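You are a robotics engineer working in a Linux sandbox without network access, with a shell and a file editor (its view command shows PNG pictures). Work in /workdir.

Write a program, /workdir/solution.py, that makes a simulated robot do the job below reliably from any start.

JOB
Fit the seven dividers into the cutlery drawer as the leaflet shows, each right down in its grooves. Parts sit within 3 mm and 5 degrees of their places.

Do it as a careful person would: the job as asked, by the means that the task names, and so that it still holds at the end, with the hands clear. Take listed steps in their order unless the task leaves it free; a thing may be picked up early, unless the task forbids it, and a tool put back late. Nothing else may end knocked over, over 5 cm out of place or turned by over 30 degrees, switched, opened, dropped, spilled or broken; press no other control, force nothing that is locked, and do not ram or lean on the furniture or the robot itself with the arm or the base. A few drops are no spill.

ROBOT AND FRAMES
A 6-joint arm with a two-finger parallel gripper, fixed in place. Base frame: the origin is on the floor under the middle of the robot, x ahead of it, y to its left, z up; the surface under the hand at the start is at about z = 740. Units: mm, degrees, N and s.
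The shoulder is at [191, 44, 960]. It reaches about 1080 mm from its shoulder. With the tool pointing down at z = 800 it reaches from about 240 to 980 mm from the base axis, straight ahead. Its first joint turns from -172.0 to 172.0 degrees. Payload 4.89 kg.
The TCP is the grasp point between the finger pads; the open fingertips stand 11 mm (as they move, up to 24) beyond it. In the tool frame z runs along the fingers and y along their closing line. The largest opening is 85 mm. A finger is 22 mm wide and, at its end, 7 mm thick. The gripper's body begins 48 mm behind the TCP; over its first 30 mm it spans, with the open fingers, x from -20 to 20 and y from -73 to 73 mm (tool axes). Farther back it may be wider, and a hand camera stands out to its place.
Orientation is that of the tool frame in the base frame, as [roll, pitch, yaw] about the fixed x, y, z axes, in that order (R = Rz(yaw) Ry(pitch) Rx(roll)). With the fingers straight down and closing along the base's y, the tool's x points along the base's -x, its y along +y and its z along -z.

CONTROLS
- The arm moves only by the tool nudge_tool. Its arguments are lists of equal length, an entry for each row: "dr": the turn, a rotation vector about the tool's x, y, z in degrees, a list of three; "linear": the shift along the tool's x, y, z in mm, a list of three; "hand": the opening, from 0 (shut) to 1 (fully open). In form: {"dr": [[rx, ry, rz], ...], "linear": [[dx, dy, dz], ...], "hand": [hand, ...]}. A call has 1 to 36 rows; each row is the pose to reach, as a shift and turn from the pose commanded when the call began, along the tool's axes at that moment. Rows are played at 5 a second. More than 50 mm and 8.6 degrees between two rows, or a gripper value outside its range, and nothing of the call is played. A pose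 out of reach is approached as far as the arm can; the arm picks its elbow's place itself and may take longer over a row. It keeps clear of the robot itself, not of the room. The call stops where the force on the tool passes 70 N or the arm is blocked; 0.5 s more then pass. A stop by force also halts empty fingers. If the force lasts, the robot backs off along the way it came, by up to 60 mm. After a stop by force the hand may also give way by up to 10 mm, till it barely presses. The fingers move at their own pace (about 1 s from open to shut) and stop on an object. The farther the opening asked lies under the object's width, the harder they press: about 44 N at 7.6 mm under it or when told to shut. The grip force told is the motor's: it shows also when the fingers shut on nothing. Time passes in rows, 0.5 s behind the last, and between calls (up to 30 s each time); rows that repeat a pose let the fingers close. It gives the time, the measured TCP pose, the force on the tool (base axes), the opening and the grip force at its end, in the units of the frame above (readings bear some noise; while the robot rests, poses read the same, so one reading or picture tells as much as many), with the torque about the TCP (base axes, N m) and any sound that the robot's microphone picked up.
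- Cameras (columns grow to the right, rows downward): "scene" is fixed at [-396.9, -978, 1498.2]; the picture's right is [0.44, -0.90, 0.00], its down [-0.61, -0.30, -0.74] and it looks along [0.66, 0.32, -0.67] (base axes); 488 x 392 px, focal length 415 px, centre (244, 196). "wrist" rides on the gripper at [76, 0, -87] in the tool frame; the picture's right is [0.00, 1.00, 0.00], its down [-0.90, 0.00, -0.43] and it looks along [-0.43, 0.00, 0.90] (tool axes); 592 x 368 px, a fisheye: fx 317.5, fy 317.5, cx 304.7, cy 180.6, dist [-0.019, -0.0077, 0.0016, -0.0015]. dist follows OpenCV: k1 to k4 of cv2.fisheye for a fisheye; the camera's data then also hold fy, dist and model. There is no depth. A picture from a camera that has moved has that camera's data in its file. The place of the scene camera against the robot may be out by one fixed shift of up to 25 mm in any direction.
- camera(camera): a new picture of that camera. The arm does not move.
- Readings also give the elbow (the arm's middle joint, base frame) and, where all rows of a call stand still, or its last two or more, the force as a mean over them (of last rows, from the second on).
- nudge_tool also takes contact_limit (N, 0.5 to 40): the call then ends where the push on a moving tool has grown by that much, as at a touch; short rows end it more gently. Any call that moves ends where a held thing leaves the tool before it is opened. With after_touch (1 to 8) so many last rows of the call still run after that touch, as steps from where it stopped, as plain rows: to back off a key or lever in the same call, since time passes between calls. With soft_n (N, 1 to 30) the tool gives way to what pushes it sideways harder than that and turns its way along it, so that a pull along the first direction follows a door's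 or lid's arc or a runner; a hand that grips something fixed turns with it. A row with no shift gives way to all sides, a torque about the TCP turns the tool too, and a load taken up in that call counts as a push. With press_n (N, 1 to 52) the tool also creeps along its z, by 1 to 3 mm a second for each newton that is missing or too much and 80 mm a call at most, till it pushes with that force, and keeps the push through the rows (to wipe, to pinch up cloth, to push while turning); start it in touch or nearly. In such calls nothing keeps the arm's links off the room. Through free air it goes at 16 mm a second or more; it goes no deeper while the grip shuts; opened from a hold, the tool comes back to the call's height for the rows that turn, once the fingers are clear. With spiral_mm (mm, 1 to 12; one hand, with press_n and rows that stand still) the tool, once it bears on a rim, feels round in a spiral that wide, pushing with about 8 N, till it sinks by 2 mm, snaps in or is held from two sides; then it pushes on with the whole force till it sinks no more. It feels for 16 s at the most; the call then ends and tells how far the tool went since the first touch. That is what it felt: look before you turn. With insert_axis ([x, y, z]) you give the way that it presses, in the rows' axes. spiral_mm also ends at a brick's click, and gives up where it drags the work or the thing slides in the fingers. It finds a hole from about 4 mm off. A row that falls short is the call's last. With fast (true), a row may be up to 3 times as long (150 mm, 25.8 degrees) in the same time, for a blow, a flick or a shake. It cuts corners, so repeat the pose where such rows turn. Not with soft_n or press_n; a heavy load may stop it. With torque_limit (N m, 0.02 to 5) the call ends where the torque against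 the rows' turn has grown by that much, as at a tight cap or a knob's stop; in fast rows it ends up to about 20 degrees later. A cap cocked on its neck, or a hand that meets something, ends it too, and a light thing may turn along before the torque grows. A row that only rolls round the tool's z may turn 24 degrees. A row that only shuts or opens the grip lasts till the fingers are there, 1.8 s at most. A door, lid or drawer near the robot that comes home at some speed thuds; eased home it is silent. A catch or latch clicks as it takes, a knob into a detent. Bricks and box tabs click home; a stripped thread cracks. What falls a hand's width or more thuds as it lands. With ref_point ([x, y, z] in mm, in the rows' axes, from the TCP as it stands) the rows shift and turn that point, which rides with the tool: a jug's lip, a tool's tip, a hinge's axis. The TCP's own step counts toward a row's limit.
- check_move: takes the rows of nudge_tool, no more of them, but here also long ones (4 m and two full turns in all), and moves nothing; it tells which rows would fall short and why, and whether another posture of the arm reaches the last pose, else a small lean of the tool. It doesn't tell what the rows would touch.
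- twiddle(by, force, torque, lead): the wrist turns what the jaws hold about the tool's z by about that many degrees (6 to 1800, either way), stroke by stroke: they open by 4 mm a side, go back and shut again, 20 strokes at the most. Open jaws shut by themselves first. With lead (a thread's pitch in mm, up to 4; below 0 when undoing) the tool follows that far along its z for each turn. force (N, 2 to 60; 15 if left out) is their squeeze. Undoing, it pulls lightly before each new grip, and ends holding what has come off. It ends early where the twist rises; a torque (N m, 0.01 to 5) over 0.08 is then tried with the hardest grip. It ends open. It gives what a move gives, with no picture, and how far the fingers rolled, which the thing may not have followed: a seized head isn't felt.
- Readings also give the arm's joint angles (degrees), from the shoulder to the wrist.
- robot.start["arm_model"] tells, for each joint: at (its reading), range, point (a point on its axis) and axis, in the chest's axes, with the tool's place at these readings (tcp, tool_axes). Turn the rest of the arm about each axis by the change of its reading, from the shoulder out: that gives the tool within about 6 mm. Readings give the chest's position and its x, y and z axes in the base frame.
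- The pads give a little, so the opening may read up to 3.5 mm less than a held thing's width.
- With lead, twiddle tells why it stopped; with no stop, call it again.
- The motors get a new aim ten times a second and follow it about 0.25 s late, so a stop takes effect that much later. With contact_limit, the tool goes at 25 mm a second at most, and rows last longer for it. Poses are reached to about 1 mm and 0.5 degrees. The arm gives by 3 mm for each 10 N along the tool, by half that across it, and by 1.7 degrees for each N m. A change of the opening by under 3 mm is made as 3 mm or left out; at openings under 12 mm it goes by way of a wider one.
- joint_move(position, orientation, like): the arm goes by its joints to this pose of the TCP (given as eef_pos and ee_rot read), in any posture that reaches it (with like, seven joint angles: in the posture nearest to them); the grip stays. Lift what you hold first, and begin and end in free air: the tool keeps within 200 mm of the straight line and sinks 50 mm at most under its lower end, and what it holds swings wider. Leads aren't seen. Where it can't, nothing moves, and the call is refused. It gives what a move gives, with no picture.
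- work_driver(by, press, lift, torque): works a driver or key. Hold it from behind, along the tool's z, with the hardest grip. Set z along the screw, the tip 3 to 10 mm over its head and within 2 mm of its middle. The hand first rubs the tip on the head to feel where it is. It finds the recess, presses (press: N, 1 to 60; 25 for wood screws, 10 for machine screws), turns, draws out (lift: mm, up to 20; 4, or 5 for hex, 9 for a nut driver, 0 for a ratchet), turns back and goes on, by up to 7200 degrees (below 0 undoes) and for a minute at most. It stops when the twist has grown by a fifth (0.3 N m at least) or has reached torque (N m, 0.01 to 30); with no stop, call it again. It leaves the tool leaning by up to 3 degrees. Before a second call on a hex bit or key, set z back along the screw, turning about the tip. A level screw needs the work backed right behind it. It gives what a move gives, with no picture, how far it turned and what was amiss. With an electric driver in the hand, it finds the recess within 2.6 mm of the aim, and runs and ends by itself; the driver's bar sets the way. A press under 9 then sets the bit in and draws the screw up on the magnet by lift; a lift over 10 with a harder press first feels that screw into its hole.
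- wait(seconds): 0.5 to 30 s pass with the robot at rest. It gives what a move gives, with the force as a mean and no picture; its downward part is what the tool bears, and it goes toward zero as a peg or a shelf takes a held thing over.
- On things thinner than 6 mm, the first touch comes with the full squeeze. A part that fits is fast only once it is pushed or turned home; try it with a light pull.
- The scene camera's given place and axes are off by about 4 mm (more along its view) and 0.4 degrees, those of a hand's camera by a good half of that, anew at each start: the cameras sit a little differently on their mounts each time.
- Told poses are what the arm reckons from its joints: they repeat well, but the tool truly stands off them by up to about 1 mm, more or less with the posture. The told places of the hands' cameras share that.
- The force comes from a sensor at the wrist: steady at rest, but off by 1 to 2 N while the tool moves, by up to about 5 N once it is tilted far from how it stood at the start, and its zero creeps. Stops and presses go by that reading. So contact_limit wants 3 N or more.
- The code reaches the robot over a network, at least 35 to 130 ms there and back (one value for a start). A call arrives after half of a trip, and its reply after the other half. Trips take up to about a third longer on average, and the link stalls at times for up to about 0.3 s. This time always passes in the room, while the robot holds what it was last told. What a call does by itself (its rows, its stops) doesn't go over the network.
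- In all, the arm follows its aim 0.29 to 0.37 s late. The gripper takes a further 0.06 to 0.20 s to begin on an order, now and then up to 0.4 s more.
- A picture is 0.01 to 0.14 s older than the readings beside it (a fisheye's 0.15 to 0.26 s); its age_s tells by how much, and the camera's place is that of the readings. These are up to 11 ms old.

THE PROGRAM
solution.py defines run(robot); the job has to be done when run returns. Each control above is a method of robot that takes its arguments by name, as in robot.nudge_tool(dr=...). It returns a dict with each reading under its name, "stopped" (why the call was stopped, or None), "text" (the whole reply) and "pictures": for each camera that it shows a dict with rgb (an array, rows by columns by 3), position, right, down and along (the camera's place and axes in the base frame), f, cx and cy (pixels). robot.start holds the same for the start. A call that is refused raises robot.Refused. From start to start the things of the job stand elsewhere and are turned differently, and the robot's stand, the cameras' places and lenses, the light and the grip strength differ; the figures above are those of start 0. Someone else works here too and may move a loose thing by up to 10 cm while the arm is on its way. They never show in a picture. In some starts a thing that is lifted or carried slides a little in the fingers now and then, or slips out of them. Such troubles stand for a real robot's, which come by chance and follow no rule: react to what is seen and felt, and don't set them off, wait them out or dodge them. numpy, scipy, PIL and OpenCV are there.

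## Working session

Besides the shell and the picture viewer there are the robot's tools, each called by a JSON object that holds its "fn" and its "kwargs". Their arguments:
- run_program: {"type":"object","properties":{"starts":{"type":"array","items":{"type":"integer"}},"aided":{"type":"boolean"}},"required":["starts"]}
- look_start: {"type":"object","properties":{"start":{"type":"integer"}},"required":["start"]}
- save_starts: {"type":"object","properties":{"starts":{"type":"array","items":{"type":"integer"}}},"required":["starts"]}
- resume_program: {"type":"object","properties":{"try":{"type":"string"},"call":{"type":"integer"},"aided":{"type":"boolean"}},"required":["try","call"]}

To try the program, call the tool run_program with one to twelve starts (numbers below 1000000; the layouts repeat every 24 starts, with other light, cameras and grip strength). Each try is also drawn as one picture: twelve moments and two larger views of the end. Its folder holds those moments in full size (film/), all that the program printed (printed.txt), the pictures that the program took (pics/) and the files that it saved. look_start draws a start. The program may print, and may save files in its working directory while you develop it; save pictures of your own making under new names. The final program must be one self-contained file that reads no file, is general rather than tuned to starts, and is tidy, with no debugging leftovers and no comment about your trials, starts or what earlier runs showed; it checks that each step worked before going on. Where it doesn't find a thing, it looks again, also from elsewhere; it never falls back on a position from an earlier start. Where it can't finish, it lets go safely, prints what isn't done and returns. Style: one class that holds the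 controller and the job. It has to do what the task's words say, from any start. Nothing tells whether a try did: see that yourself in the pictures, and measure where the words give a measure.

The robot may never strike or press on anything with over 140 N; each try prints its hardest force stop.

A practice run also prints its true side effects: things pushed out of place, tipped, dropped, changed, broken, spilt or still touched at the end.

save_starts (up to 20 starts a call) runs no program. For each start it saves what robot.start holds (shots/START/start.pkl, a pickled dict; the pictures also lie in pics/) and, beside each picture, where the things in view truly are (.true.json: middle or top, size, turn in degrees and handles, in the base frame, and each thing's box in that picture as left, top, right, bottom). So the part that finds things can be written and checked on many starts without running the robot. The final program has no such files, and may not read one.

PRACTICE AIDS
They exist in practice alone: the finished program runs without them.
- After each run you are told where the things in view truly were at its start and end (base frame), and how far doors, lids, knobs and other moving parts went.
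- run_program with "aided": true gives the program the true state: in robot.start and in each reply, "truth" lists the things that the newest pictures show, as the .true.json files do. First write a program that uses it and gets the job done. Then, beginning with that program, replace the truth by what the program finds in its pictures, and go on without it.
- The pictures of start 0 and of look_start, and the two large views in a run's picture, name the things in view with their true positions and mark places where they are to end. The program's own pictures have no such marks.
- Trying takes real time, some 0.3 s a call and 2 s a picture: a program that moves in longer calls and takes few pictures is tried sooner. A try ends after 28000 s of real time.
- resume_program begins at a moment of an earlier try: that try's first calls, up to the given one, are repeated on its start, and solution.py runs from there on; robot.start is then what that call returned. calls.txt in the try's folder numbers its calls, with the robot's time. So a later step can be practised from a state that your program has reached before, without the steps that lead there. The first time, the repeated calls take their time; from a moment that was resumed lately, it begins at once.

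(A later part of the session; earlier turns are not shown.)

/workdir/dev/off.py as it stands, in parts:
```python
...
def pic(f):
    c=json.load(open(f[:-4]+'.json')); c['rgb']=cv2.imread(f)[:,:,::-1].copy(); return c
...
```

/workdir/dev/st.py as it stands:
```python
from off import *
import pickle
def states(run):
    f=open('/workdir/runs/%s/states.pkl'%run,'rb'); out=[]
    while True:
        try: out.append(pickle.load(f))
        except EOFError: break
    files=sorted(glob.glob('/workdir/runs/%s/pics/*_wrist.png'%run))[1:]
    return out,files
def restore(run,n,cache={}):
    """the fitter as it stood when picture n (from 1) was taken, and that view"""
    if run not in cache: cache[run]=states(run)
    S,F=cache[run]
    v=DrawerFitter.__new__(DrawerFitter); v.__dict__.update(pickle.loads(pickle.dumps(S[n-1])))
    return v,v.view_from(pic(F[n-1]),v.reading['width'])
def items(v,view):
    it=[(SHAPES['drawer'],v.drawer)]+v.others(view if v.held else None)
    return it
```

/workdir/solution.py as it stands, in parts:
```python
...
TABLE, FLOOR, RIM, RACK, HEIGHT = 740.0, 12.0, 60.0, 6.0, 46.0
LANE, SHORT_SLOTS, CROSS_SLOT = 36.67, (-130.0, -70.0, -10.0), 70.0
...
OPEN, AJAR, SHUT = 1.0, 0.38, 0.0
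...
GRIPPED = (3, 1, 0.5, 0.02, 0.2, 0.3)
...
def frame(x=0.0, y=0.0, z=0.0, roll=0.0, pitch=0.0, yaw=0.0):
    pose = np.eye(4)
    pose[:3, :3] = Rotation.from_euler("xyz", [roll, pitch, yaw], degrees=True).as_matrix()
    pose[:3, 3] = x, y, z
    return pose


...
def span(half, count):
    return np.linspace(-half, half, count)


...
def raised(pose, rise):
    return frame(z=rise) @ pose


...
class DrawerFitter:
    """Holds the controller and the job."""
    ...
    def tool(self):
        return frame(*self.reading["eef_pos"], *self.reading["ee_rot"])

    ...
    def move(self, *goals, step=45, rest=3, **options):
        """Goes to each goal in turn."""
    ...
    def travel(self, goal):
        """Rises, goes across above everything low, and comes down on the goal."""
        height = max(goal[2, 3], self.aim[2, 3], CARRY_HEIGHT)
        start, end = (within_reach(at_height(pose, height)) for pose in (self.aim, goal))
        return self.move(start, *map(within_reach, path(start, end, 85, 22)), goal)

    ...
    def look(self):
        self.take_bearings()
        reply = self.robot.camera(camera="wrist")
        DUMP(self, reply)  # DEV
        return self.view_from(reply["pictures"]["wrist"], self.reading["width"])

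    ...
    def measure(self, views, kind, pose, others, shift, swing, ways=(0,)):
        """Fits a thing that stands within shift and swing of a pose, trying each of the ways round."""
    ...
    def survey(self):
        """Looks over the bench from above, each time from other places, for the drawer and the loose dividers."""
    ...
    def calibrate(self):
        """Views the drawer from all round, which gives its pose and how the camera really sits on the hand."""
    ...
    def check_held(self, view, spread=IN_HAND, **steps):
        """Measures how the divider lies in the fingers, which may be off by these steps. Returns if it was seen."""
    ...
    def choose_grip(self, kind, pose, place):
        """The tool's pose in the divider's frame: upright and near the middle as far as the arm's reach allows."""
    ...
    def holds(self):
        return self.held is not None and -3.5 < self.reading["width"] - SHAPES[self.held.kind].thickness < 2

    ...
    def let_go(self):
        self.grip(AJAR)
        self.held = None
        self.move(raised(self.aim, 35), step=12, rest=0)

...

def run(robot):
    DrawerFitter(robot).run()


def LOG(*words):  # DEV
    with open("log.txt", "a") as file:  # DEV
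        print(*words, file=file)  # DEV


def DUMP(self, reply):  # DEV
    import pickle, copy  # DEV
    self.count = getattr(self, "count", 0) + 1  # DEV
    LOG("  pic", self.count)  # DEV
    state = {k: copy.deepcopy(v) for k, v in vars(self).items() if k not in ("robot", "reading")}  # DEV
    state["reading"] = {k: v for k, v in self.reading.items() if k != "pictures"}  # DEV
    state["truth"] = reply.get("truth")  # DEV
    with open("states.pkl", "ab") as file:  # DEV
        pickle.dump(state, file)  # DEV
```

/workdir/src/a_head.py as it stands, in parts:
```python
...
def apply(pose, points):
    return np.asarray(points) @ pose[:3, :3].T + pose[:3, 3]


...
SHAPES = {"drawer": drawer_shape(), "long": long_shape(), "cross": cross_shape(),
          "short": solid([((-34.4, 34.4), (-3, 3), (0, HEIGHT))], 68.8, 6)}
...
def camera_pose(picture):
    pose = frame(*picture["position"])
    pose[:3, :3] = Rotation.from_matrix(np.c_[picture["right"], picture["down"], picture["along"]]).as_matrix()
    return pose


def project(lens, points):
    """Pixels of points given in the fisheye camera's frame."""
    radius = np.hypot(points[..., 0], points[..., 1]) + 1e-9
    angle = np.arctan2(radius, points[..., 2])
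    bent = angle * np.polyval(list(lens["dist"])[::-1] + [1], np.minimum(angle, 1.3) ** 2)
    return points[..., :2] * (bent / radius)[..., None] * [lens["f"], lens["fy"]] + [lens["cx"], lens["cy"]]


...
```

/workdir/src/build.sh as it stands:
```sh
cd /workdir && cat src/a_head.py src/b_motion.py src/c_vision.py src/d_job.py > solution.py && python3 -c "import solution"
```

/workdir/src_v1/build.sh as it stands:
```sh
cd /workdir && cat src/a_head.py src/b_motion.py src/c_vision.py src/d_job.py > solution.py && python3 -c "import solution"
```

View /tmp/a.png

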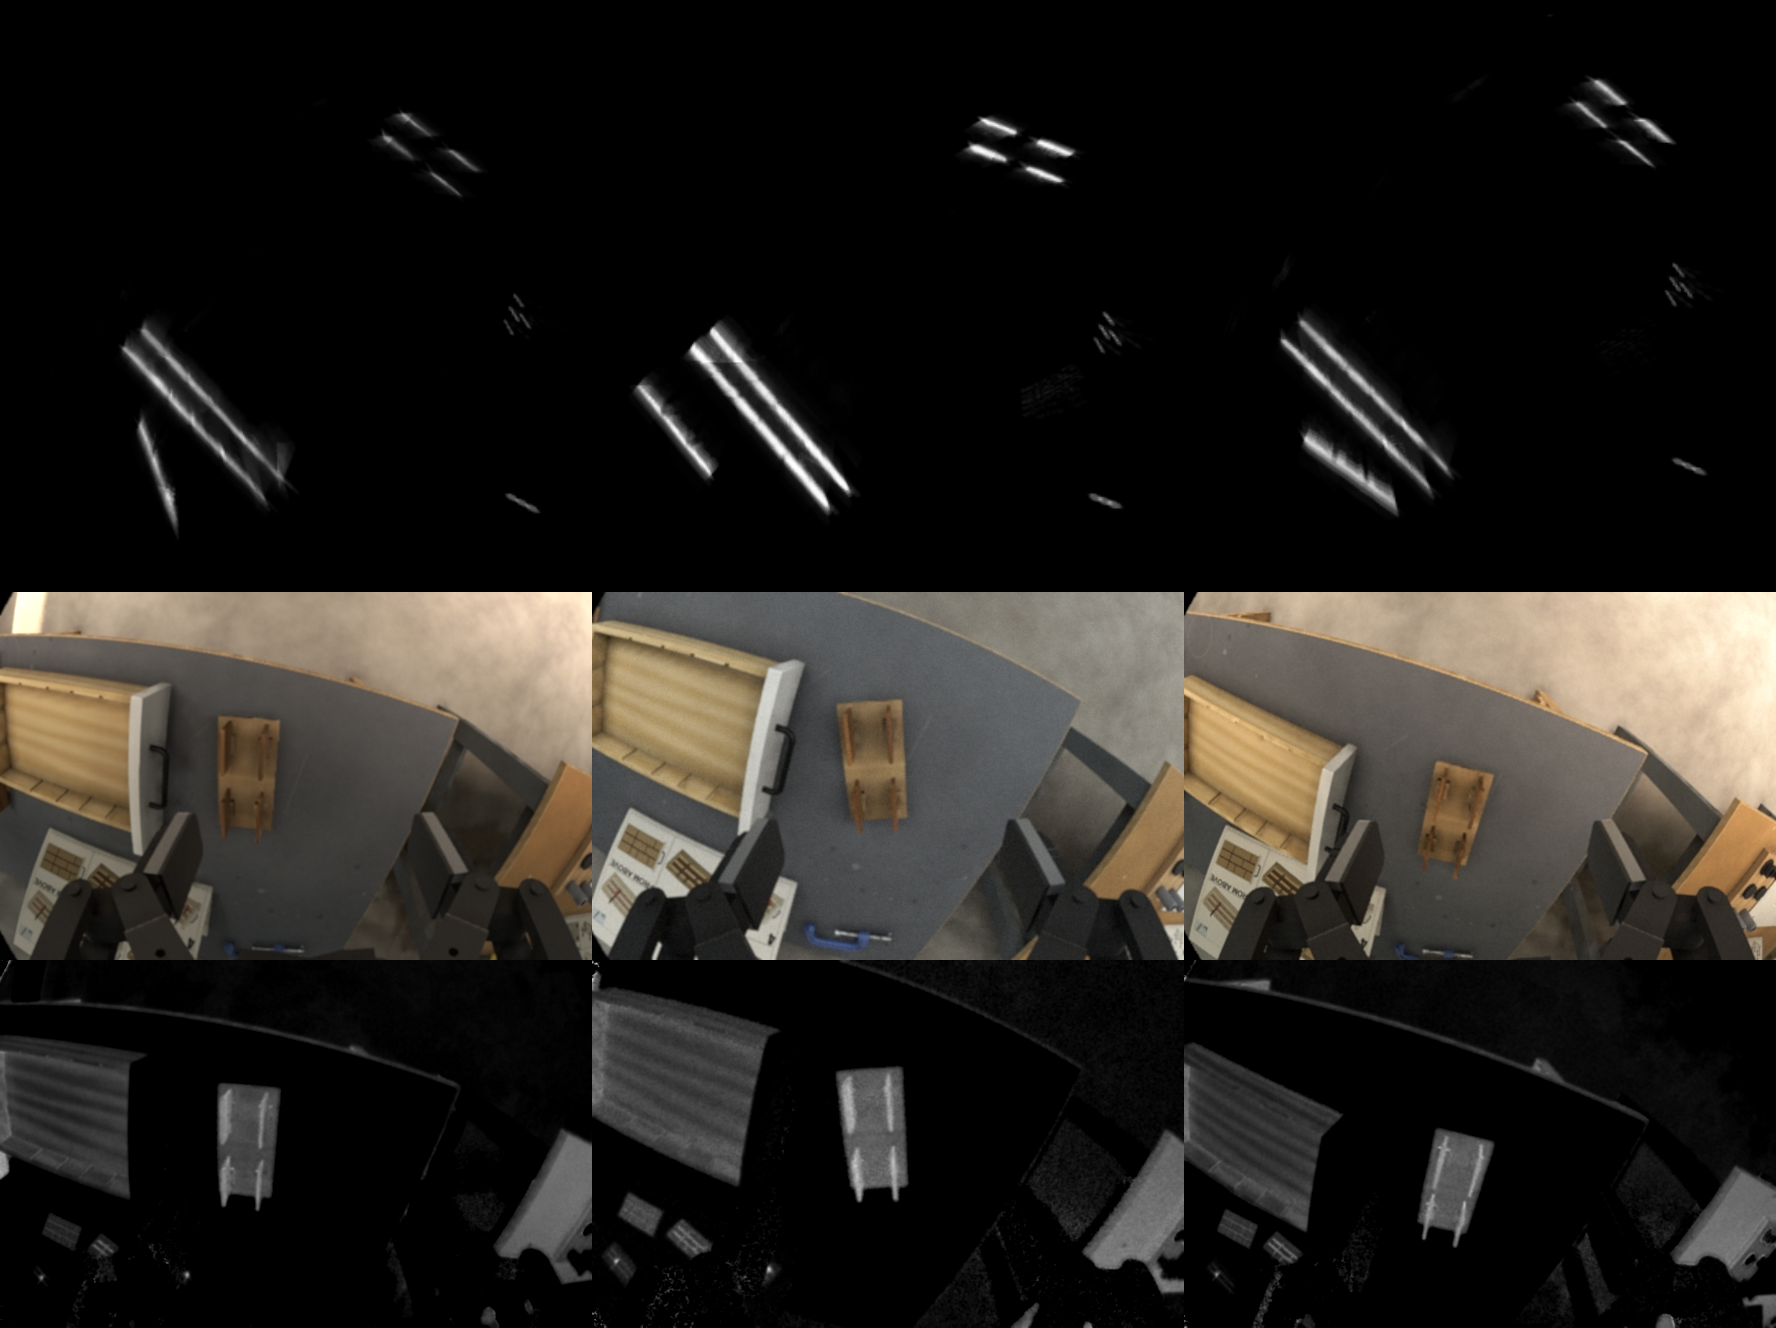

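```bash
cd /workdir/dev; python3 - <<'E'
from st import *
for d in sorted(glob.glob('/workdir/runs/01[78]_*')):
    run=d.split('/')[-1]; S,F=states(run); v,_=restore(run,14)
    def tint(view,pts):
        cam=view.told@v.mount_error; px=project(view.lens,apply(inv(cam),pts)); ok=(px>3).all(1)&(px<[588,230]).all(1)
        return view.tint[px[ok,1].round().astype(int),px[ok,0].round().astype(int)]
    def light(f):
        p=pic(f); logs=np.log(cv2.GaussianBlur(p['rgb'].astype(np.float32),(0,0),.7)+3)
        return SimpleNamespace(lens=p,told=camera_pose(p),tint=logs[...,:2]-logs[...,1:])
    views=[light(f) for f in F[:13]]
    g=np.array([(x,y,12) for x in range(-150,151,10) for y in range(-60,61,10)],float)
    wood=[np.median(t,0) for t in (tint(w,apply(v.drawer,g)) for w in views) if len(t)>50]
    g=np.array([(x,y,0) for x in range(-150,151,10) for y in (-150,150)],float)
    table=np.median(np.vstack([tint(w,apply(v.drawer,g)) for w in views]),0)
    D=np.vstack([tint(w,apply(p,[(x,0,35) for x in np.linspace(-.4,.4,20)*SHAPES[k].length])) for w in views[:7] for k,p in v.loose])
    R=np.vstack([tint(w,apply(p,[(x,y,0) for x in np.linspace(-.4,.4,9)*SHAPES[k].length for y in (-12,12)])) for w in views[:7] for k,p in v.loose if k=='short'])
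    W=np.median(wood,0)
    print(run[-2:],'cast',v.cast,'table',table,'wood',W,'+-',np.std(wood,0)[0].round(3),'rack-w',np.percentile(R[:,0],[25,50])-W[0],'div-w',np.percentile(D[:,0],[10,50,90])-W[0], 'y',(np.median(D[:,1])-W[1]).round(2),(np.median(R[:,1])-W[1]).round(2))
E
```

```text
28 cast [0.03 0.11] table [0.03 0.07] wood [0.15 0.35] +- 0.005 rack-w [0.06 0.07] div-w [0.13 0.21 0.29] y 0.14 0.02
29 cast [0.09 0.17] table [0.06 0.1 ] wood [0.19 0.42] +- 0.005 rack-w [0.07 0.1 ] div-w [0.15 0.2  0.28] y 0.13 0.08
30 cast [0.05 0.13] table [0.02 0.06] wood [0.16 0.37] +- 0.003 rack-w [0.06 0.07] div-w [0.18 0.21 0.27] y 0.14 0.03
31 cast [0.02 0.11] table [0.03 0.06] wood [0.15 0.36] +- 0.004 rack-w [0.07 0.09] div-w [0.14 0.19 0.29] y 0.13 0.05
32 cast [0.1  0.15] table [0.07 0.09] wood [0.19 0.41] +- 0.003 rack-w [0.07 0.1 ] div-w [0.11 0.18 0.24] y 0.08 0.04
33 cast [0.05 0.09] table [0.03 0.05] wood [0.17 0.34] +- 0.003 rack-w [0.06 0.07] div-w [0.18 0.22 0.28] y 0.16 0.03
34 cast [0.01 0.08] table [-0.01  0.02] wood [0.13 0.32] +- 0.006 rack-w [0.05 0.07] div-w [0.13 0.23 0.28] y 0.18 0.03
35 cast [0.01 0.06] table [-0.01  0.  ] wood [0.13 0.3 ] +- 0.004 rack-w [0.06 0.07] div-w [0.15 0.22 0.29] y 0.16 0.04
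28 cast [0.03 0.11] table [0.03 0.06] wood [0.15 0.35] +- 0.004 rack-w [0.05 0.07] div-w [0.14 0.21 0.29] y 0.14 0.02
29 cast [0.09 0.17] table [0.06 0.1 ] wood [0.19 0.41] +- 0.004 rack-w [0.07 0.11] div-w [0.15 0.2  0.28] y 0.14 0.07
33 cast [0.05 0.09] table [0.03 0.05] wood [0.16 0.34] +- 0.003 rack-w [0.06 0.07] div-w [0.18 0.22 0.28] y 0.15 0.03
36 cast [0.01 0.06] table [-0.    0.01] wood [0.13 0.31] +- 0.003 rack-w [0.06 0.07] div-w [0.13 0.21 0.27] y 0.13 0.04
37 cast [0.01 0.08] table [-0.01  0.02] wood [0.13 0.32] +- 0.005 rack-w [0.05 0.09] div-w [0.1 0.2 0.3] y 0.13 0.02
38 cast [0.05 0.04] table [ 0.02 -0.02] wood [0.16 0.27] +- 0.005 rack-w [0.06 0.07] div-w [0.18 0.23 0.3 ] y 0.17 0.05
39 cast [0.11 0.14] table [0.06 0.08] wood [0.2  0.38] +- 0.005 rack-w [0.06 0.07] div-w [0.14 0.19 0.25] y 0.13 0.02
40 cast [0.1  0.11] table [0.08 0.05] wood [0.21 0.34] +- 0.005 rack-w [0.06 0.1 ] div-w [0.17 0.24 0.31] y 0.2 0.05
```

```bash
cd /workdir
cp solution.py /tmp/sol_018.py; python3 - <<'E'
s=open('/workdir/solution.py').read()
s+='''

def run(robot):
    f = DrawerFitter(robot)
    f.survey(); f.calibrate()
    import pickle
    for kind, pose in sorted(f.loose, key=lambda kp: kp[0] != "short"):
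        place = {"long": frame(0, LANE, FLOOR), "cross": frame(70, 0, FLOOR, yaw=90), "short": frame(-70, 0, FLOOR, yaw=90)}[kind]
        for rep in range(3):
            f.hand = AJAR
            grip = f.choose_grip(kind, pose, place)
            f.travel(raised(pose @ grip, 75))
            pose, share = f.measure([f.look()], kind, pose, [], 8, 1 + 300 / SHAPES[kind].length)
            f.move(raised(pose @ grip, 35), rest=0); f.move(pose @ grip, step=8, contact_limit=12)
            f.grip(SHUT)
            f.held = SimpleNamespace(kind=kind, pose=inv(grip))
            f.check_held(f.look(), GRIPPED, x=span(4, 33))
            home, t0, out = f.aim, f.reading["clock"], []
            c0 = None
            for goal, step in [(raised(home, 20), 7), (raised(home, 75), 25)] + [(frame(x=s) @ raised(home, 100), 30) for s in (60, 0, 60, 0)] + [(raised(home, 40), 25)]:
                ok = f.move(goal, step=step)
                truth = robot.camera(camera="wrist")["truth"]
                near = [t for t in truth if kind in t["name"]]
                t = min(near, key=lambda t: norm(np.array(t["centre"]) - apply(f.tool() @ f.held.pose, [0, 0, 23]))) if near else None
                if t is None: continue
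                c = apply(inv(f.tool() @ f.held.pose), t["centre"]) - [0, 0, 23]
                if c0 is None: c0 = np.zeros(3)
                if not f.holds():
                    out.append("LOST at %.1f s, z+%.0f -> %s tilt %s" % (f.reading["clock"] - t0, f.tool()[2, 3] - home[2, 3], t["centre"], t["tilt"])); break
                if norm(c - c0) > 2.4:
                    out.append("%.1fs %s t%d" % (f.reading["clock"] - t0, np.round(c - c0).astype(int), t["tilt"])); c0 = c
            print(kind[0], "; ".join(out), end=" | ")
            if not f.holds():
                f.held = None; f.grip(AJAR); break
            f.move(raised(home, 3), step=3, contact_limit=6)
            f.let_go()
'''
open('/workdir/solution.py','w').write(s)
E
```

```text
(no output)
```

{"fn": "run_program", "kwargs": {"starts": [24,31,33], "aided": true}}

```text
start 24: the program ran to its end; ended at 707 s after 513 calls; force stops 0; side effects: none; picture: runs/019_start24/film.png
truly, at the start (base frame, mm): cutlery drawer middle [372.0, -602.0, 787.0], turned -131.0 degrees; long divider middle [167.0, -813.0, 769.0], turned -46.0 degrees; long divider middle [133.0, -846.0, 769.0], turned -46.0 degrees; cross divider middle [58.0, -966.0, 769.0], turned -168.0 degrees; short divider middle [551.0, -284.0, 769.0], turned -115.0 degrees; short divider middle [650.0, -331.0, 769.0], turned -115.0 degrees; short divider middle [528.0, -333.0, 769.0], turned -115.0 degrees; short divider middle [628.0, -380.0, 769.0], turned -115.0 degrees; divider rack middle [589.0, -332.0, 749.0], turned -115.0 degrees
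truly, at the end (base frame, mm): cutlery drawer middle [372.0, -602.0, 787.0], turned -131.0 degrees; long divider middle [168.0, -812.0, 769.0], turned -46.0 degrees; long divider middle [134.0, -845.0, 769.0], turned -46.0 degrees; cross divider middle [57.0, -964.0, 769.0], turned -169.0 degrees; short divider middle [551.0, -284.0, 769.0], turned -117.0 degrees; short divider middle [652.0, -331.0, 769.0], turned -117.0 degrees; short divider middle [529.0, -332.0, 769.0], turned -115.0 degrees; short divider middle [627.0, -379.0, 769.0], turned -118.0 degrees; divider rack middle [58.0, -966.0, 749.0], turned -169.0 degrees; divider rack middle [151.0, -828.0, 749.0], turned -136.0 degrees
s  | s  | s  | s  | s  | s  | s  | s  | s  | s  | s  | s  | l 12.0s [-2  0 -3] t0 | l  | l 4.1s [-1  0 -4] t0 | l  | l  | l  | c  | c  | c  |

start 31: the program ran to its end; ended at 500 s after 362 calls; force stops 0; side effects: none; picture: runs/019_start31/film.png
truly, at the start (base frame, mm): cutlery drawer middle [282.0, -456.0, 787.0], turned -135.0 degrees; long divider middle [126.0, -727.0, 769.0], turned -46.0 degrees; long divider middle [91.0, -761.0, 769.0], turned -46.0 degrees; cross divider middle [-19.0, -838.0, 769.0], turned -165.0 degrees; short divider middle [565.0, -264.0, 769.0], turned -142.0 degrees; short divider middle [633.0, -350.0, 769.0], turned -142.0 degrees; short divider middle [522.0, -297.0, 769.0], turned -142.0 degrees; short divider middle [591.0, -383.0, 769.0], turned -142.0 degrees; divider rack middle [109.0, -744.0, 749.0], turned -136.0 degrees
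truly, at the end (base frame, mm): cutlery drawer middle [282.0, -456.0, 787.0], turned -135.0 degrees; long divider middle [125.0, -729.0, 769.0], turned -46.0 degrees; long divider middle [90.0, -761.0, 769.0], turned -46.0 degrees; cross divider middle [-21.0, -837.0, 769.0], turned -165.0 degrees; short divider middle [564.0, -265.0, 769.0], turned -143.0 degrees; short divider middle [632.0, -353.0, 769.0], turned -143.0 degrees; short divider middle [521.0, -297.0, 769.0], turned -142.0 degrees; short divider middle [589.0, -386.0, 769.0], turned -142.0 degrees; divider rack middle [-20.0, -838.0, 749.0], turned -165.0 degrees; divider rack middle [108.0, -744.0, 749.0], turned -136.0 degrees
s  | s 9.8s [-1 -1 -6] t0 | s  | s LOST at 3.2 s, z+74 -> [521.0, -297.0, 769.0] tilt 0 | s  | s LOST at 3.4 s, z+75 -> [633.0, -352.0, 769.0] tilt 0 | s  | s  | s 7.9s [-2  0 -4] t0 | l 13.8s [ 1  0 -4] t0 | l  | l  | l 2.0s [  1   0 -19] t0; LOST at 3.3 s, z+75 -> [90.0, -761.0, 769.0] tilt 0 | c  | c  | c  |

start 33: the program ran to its end; ended at 588 s after 422 calls; force stops 0; side effects: none; picture: runs/019_start33/film.png
truly, at the start (base frame, mm): cutlery drawer middle [283.0, -670.0, 787.0], turned -125.0 degrees; long divider middle [65.0, -870.0, 769.0], turned -51.0 degrees; long divider middle [28.0, -901.0, 769.0], turned -51.0 degrees; cross divider middle [-105.0, -917.0, 769.0], turned -141.0 degrees; short divider middle [500.0, -389.0, 769.0], turned -140.0 degrees; short divider middle [571.0, -472.0, 769.0], turned -140.0 degrees; short divider middle [459.0, -424.0, 769.0], turned -140.0 degrees; short divider middle [530.0, -507.0, 769.0], turned -140.0 degrees; divider rack middle [47.0, -885.0, 749.0], turned -141.0 degrees
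truly, at the end (base frame, mm): cutlery drawer middle [283.0, -670.0, 787.0], turned -125.0 degrees; long divider middle [66.0, -870.0, 769.0], turned -51.0 degrees; long divider middle [28.0, -900.0, 769.0], turned -51.0 degrees; cross divider middle [-104.0, -915.0, 769.0], turned -141.0 degrees; short divider middle [501.0, -387.0, 769.0], turned -141.0 degrees; short divider middle [574.0, -470.0, 769.0], turned -140.0 degrees; short divider middle [461.0, -422.0, 769.0], turned -139.0 degrees; short divider middle [551.0, -525.0, 756.0], turned 131.0 degrees; divider rack middle [-104.0, -916.0, 749.0], turned -141.0 degrees; divider rack middle [47.0, -886.0, 749.0], turned -141.0 degrees
s LOST at 5.5 s, z+100 -> [563.0, -508.0, 769.0] tilt 0 | s  | s  | s  | s  | s  | s  | s  | s 2.0s [  0   0 -15] t0; LOST at 3.4 s, z+75 -> [501.0, -387.0, 769.0] tilt 0 | l 8.0s [-1  0 -4] t2; 12.0s [-1 -1 -3] t5 | l  | l  | l 12.0s [ 0 -1 -6] t0 | l  | l  | c 14.0s [ 0  0 -5] t3 | c 12.0s [ 1  0 -2] t3 | c  |
```

```bash
cd /workdir
sh src/build.sh; tail -5 solution.py; wc -l solution.py; cat src/d_job.py | sed -n 1,75p
```

```text
    state = {k: copy.deepcopy(v) for k, v in vars(self).items() if k not in ("robot", "reading")}  # DEV
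    state["reading"] = {k: v for k, v in self.reading.items() if k != "pictures"}  # DEV
    state["truth"] = reply.get("truth")  # DEV
    with open("states.pkl", "ab") as file:  # DEV
        pickle.dump(state, file)  # DEV
772 solution.py
    # Finding things

    def others(self, with_held=None):
        """What may hide other things: the seated dividers, and the held one in the given view."""
        things = [(SHAPES[kind], self.drawer @ place) for kind, place in self.seated]
        return things + ([(SHAPES[self.held.kind], with_held.tool @ self.held.pose)] if with_held else [])

    def survey(self):
        """Looks over the bench from above, each time from other places, for the drawer and the loose dividers."""
        scene = self.robot.start["pictures"]["scene"]
        middle = np.array(scene["position"])
        middle += np.array(scene["along"]) * (TABLE - middle[2]) / scene["along"][2]
        widen, shift = 1 + 0.15 * min(self.surveys, 4), (0, 50, -50)[self.surveys % 3]
        self.surveys += 1
        self.hand = OPEN
        views = []
        for radius, turn in ((500, 40), (500, 15), (500, -10), (600, -30), (790, -33), (790, -15), (700, 30)):
            bearing = heading(middle - ARM_BASE) + turn * widen
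            self.travel(within_reach(unpolar(radius + shift, bearing, SURVEY_HEIGHT, 180, 0, bearing + 180)))
            views.append(self.look())
        if self.cast is None:
            self.cast = np.median([view.tint[::8, ::8] for view in views], axis=(0, 1, 2))
        drawers = self.candidates(views, "drawer", middle, 660, 1, [])
        if not drawers:
            return False
        self.drawer = drawers[0]
        self.loose = []
        for kind in ("long", "cross", "short"):
            missing = [step[0] for step in LEAFLET].count(kind) - [part[0] for part in self.seated].count(kind)
            taken = [(SHAPES["drawer"], self.drawer)] + [(SHAPES[k], pose) for k, pose in self.loose]
            self.loose += [(kind, pose) for pose in self.candidates(views, kind, middle, 660, missing, taken)]
        return True

    def calibrate(self):
        """Views the drawer from all round, which gives its pose and how the camera really sits on the hand."""
        middle = apply(self.drawer, [0, 0, RIM])
        views = [self.look_at(middle, *view) for view in
                 ((300, 140, 15), (250, 70, 0), (240, 0, 20), (330, 0, 0), (250, -70, 20), (300, -140, 0))]
        before = self.mount_error
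        pose, _ = self.measure(views, "drawer", self.drawer, self.others(), 6, 1.5, WAYS["drawer"])
        pose = frame(*pose[:2, 3], TABLE, yaw=heading(pose[:, 0]))
        pose, _ = self.fit(views, SHAPES["drawer"], pose, self.others(), (5, 5, 1e-4, 1e-4, 1e-4, 3),
                           mount=MOUNT, reaches=(7, 5, 3, 2, 1.5, 1.5))
        shares = [self.fit([view], SHAPES["drawer"], pose, self.others(), [1e-3] * 6, reaches=(1.5,))[1].mean()
                  for view in views]
        LOG("calibrated", np.round(untwist(self.mount_error), 2), np.round(pose[:3, 3], 1), np.round(shares, 2))  # DEV
        if min(shares) < 0.45:
            self.mount_error = before
            return False
        self.drawer = pose
        return True

    def find_drawer(self):
        """Looks for the drawer round its last place, with or without a divider in the hand."""
        middle = apply(self.drawer, [0, 0, RIM])
        for distance, spins in ((330, (-25, 25)), (380, (-60, 0, 60))):
            views = [self.look_at(middle, distance, spin, 0) for spin in spins]
            for pose in self.candidates(views, "drawer", middle, 440, 1, []):
                self.drawer = pose
                return True
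        return False

    def check_drawer(self, view, shift):
        """Measures the drawer anew. Returns whether it is still about where it was."""
        pose, share = self.measure([view], "drawer", self.drawer, self.others(self.held and view), shift, shift / 4)
        LOG("  drawer moved", np.round(untwist(inv(self.drawer) @ pose), 2))  # DEV
        if share > 0.45:
            self.drawer = pose
        return share > 0.45

    def check_held(self, view, spread=IN_HAND, **steps):
        """Measures how the divider lies in the fingers, which may be off by these steps. Returns if it was seen."""
        shape, pivot = SHAPES[self.held.kind], apply(inv(self.held.pose), [0, 0, 17])
        pose = self.search([view], shape, view.tool @ self.held.pose, [], flanks=1, doubt=0.03, y=span(3.5, 29))
        pose = self.search([view], shape, pose, [], pivot, flanks=0.3, doubt=0.03, **steps)
```

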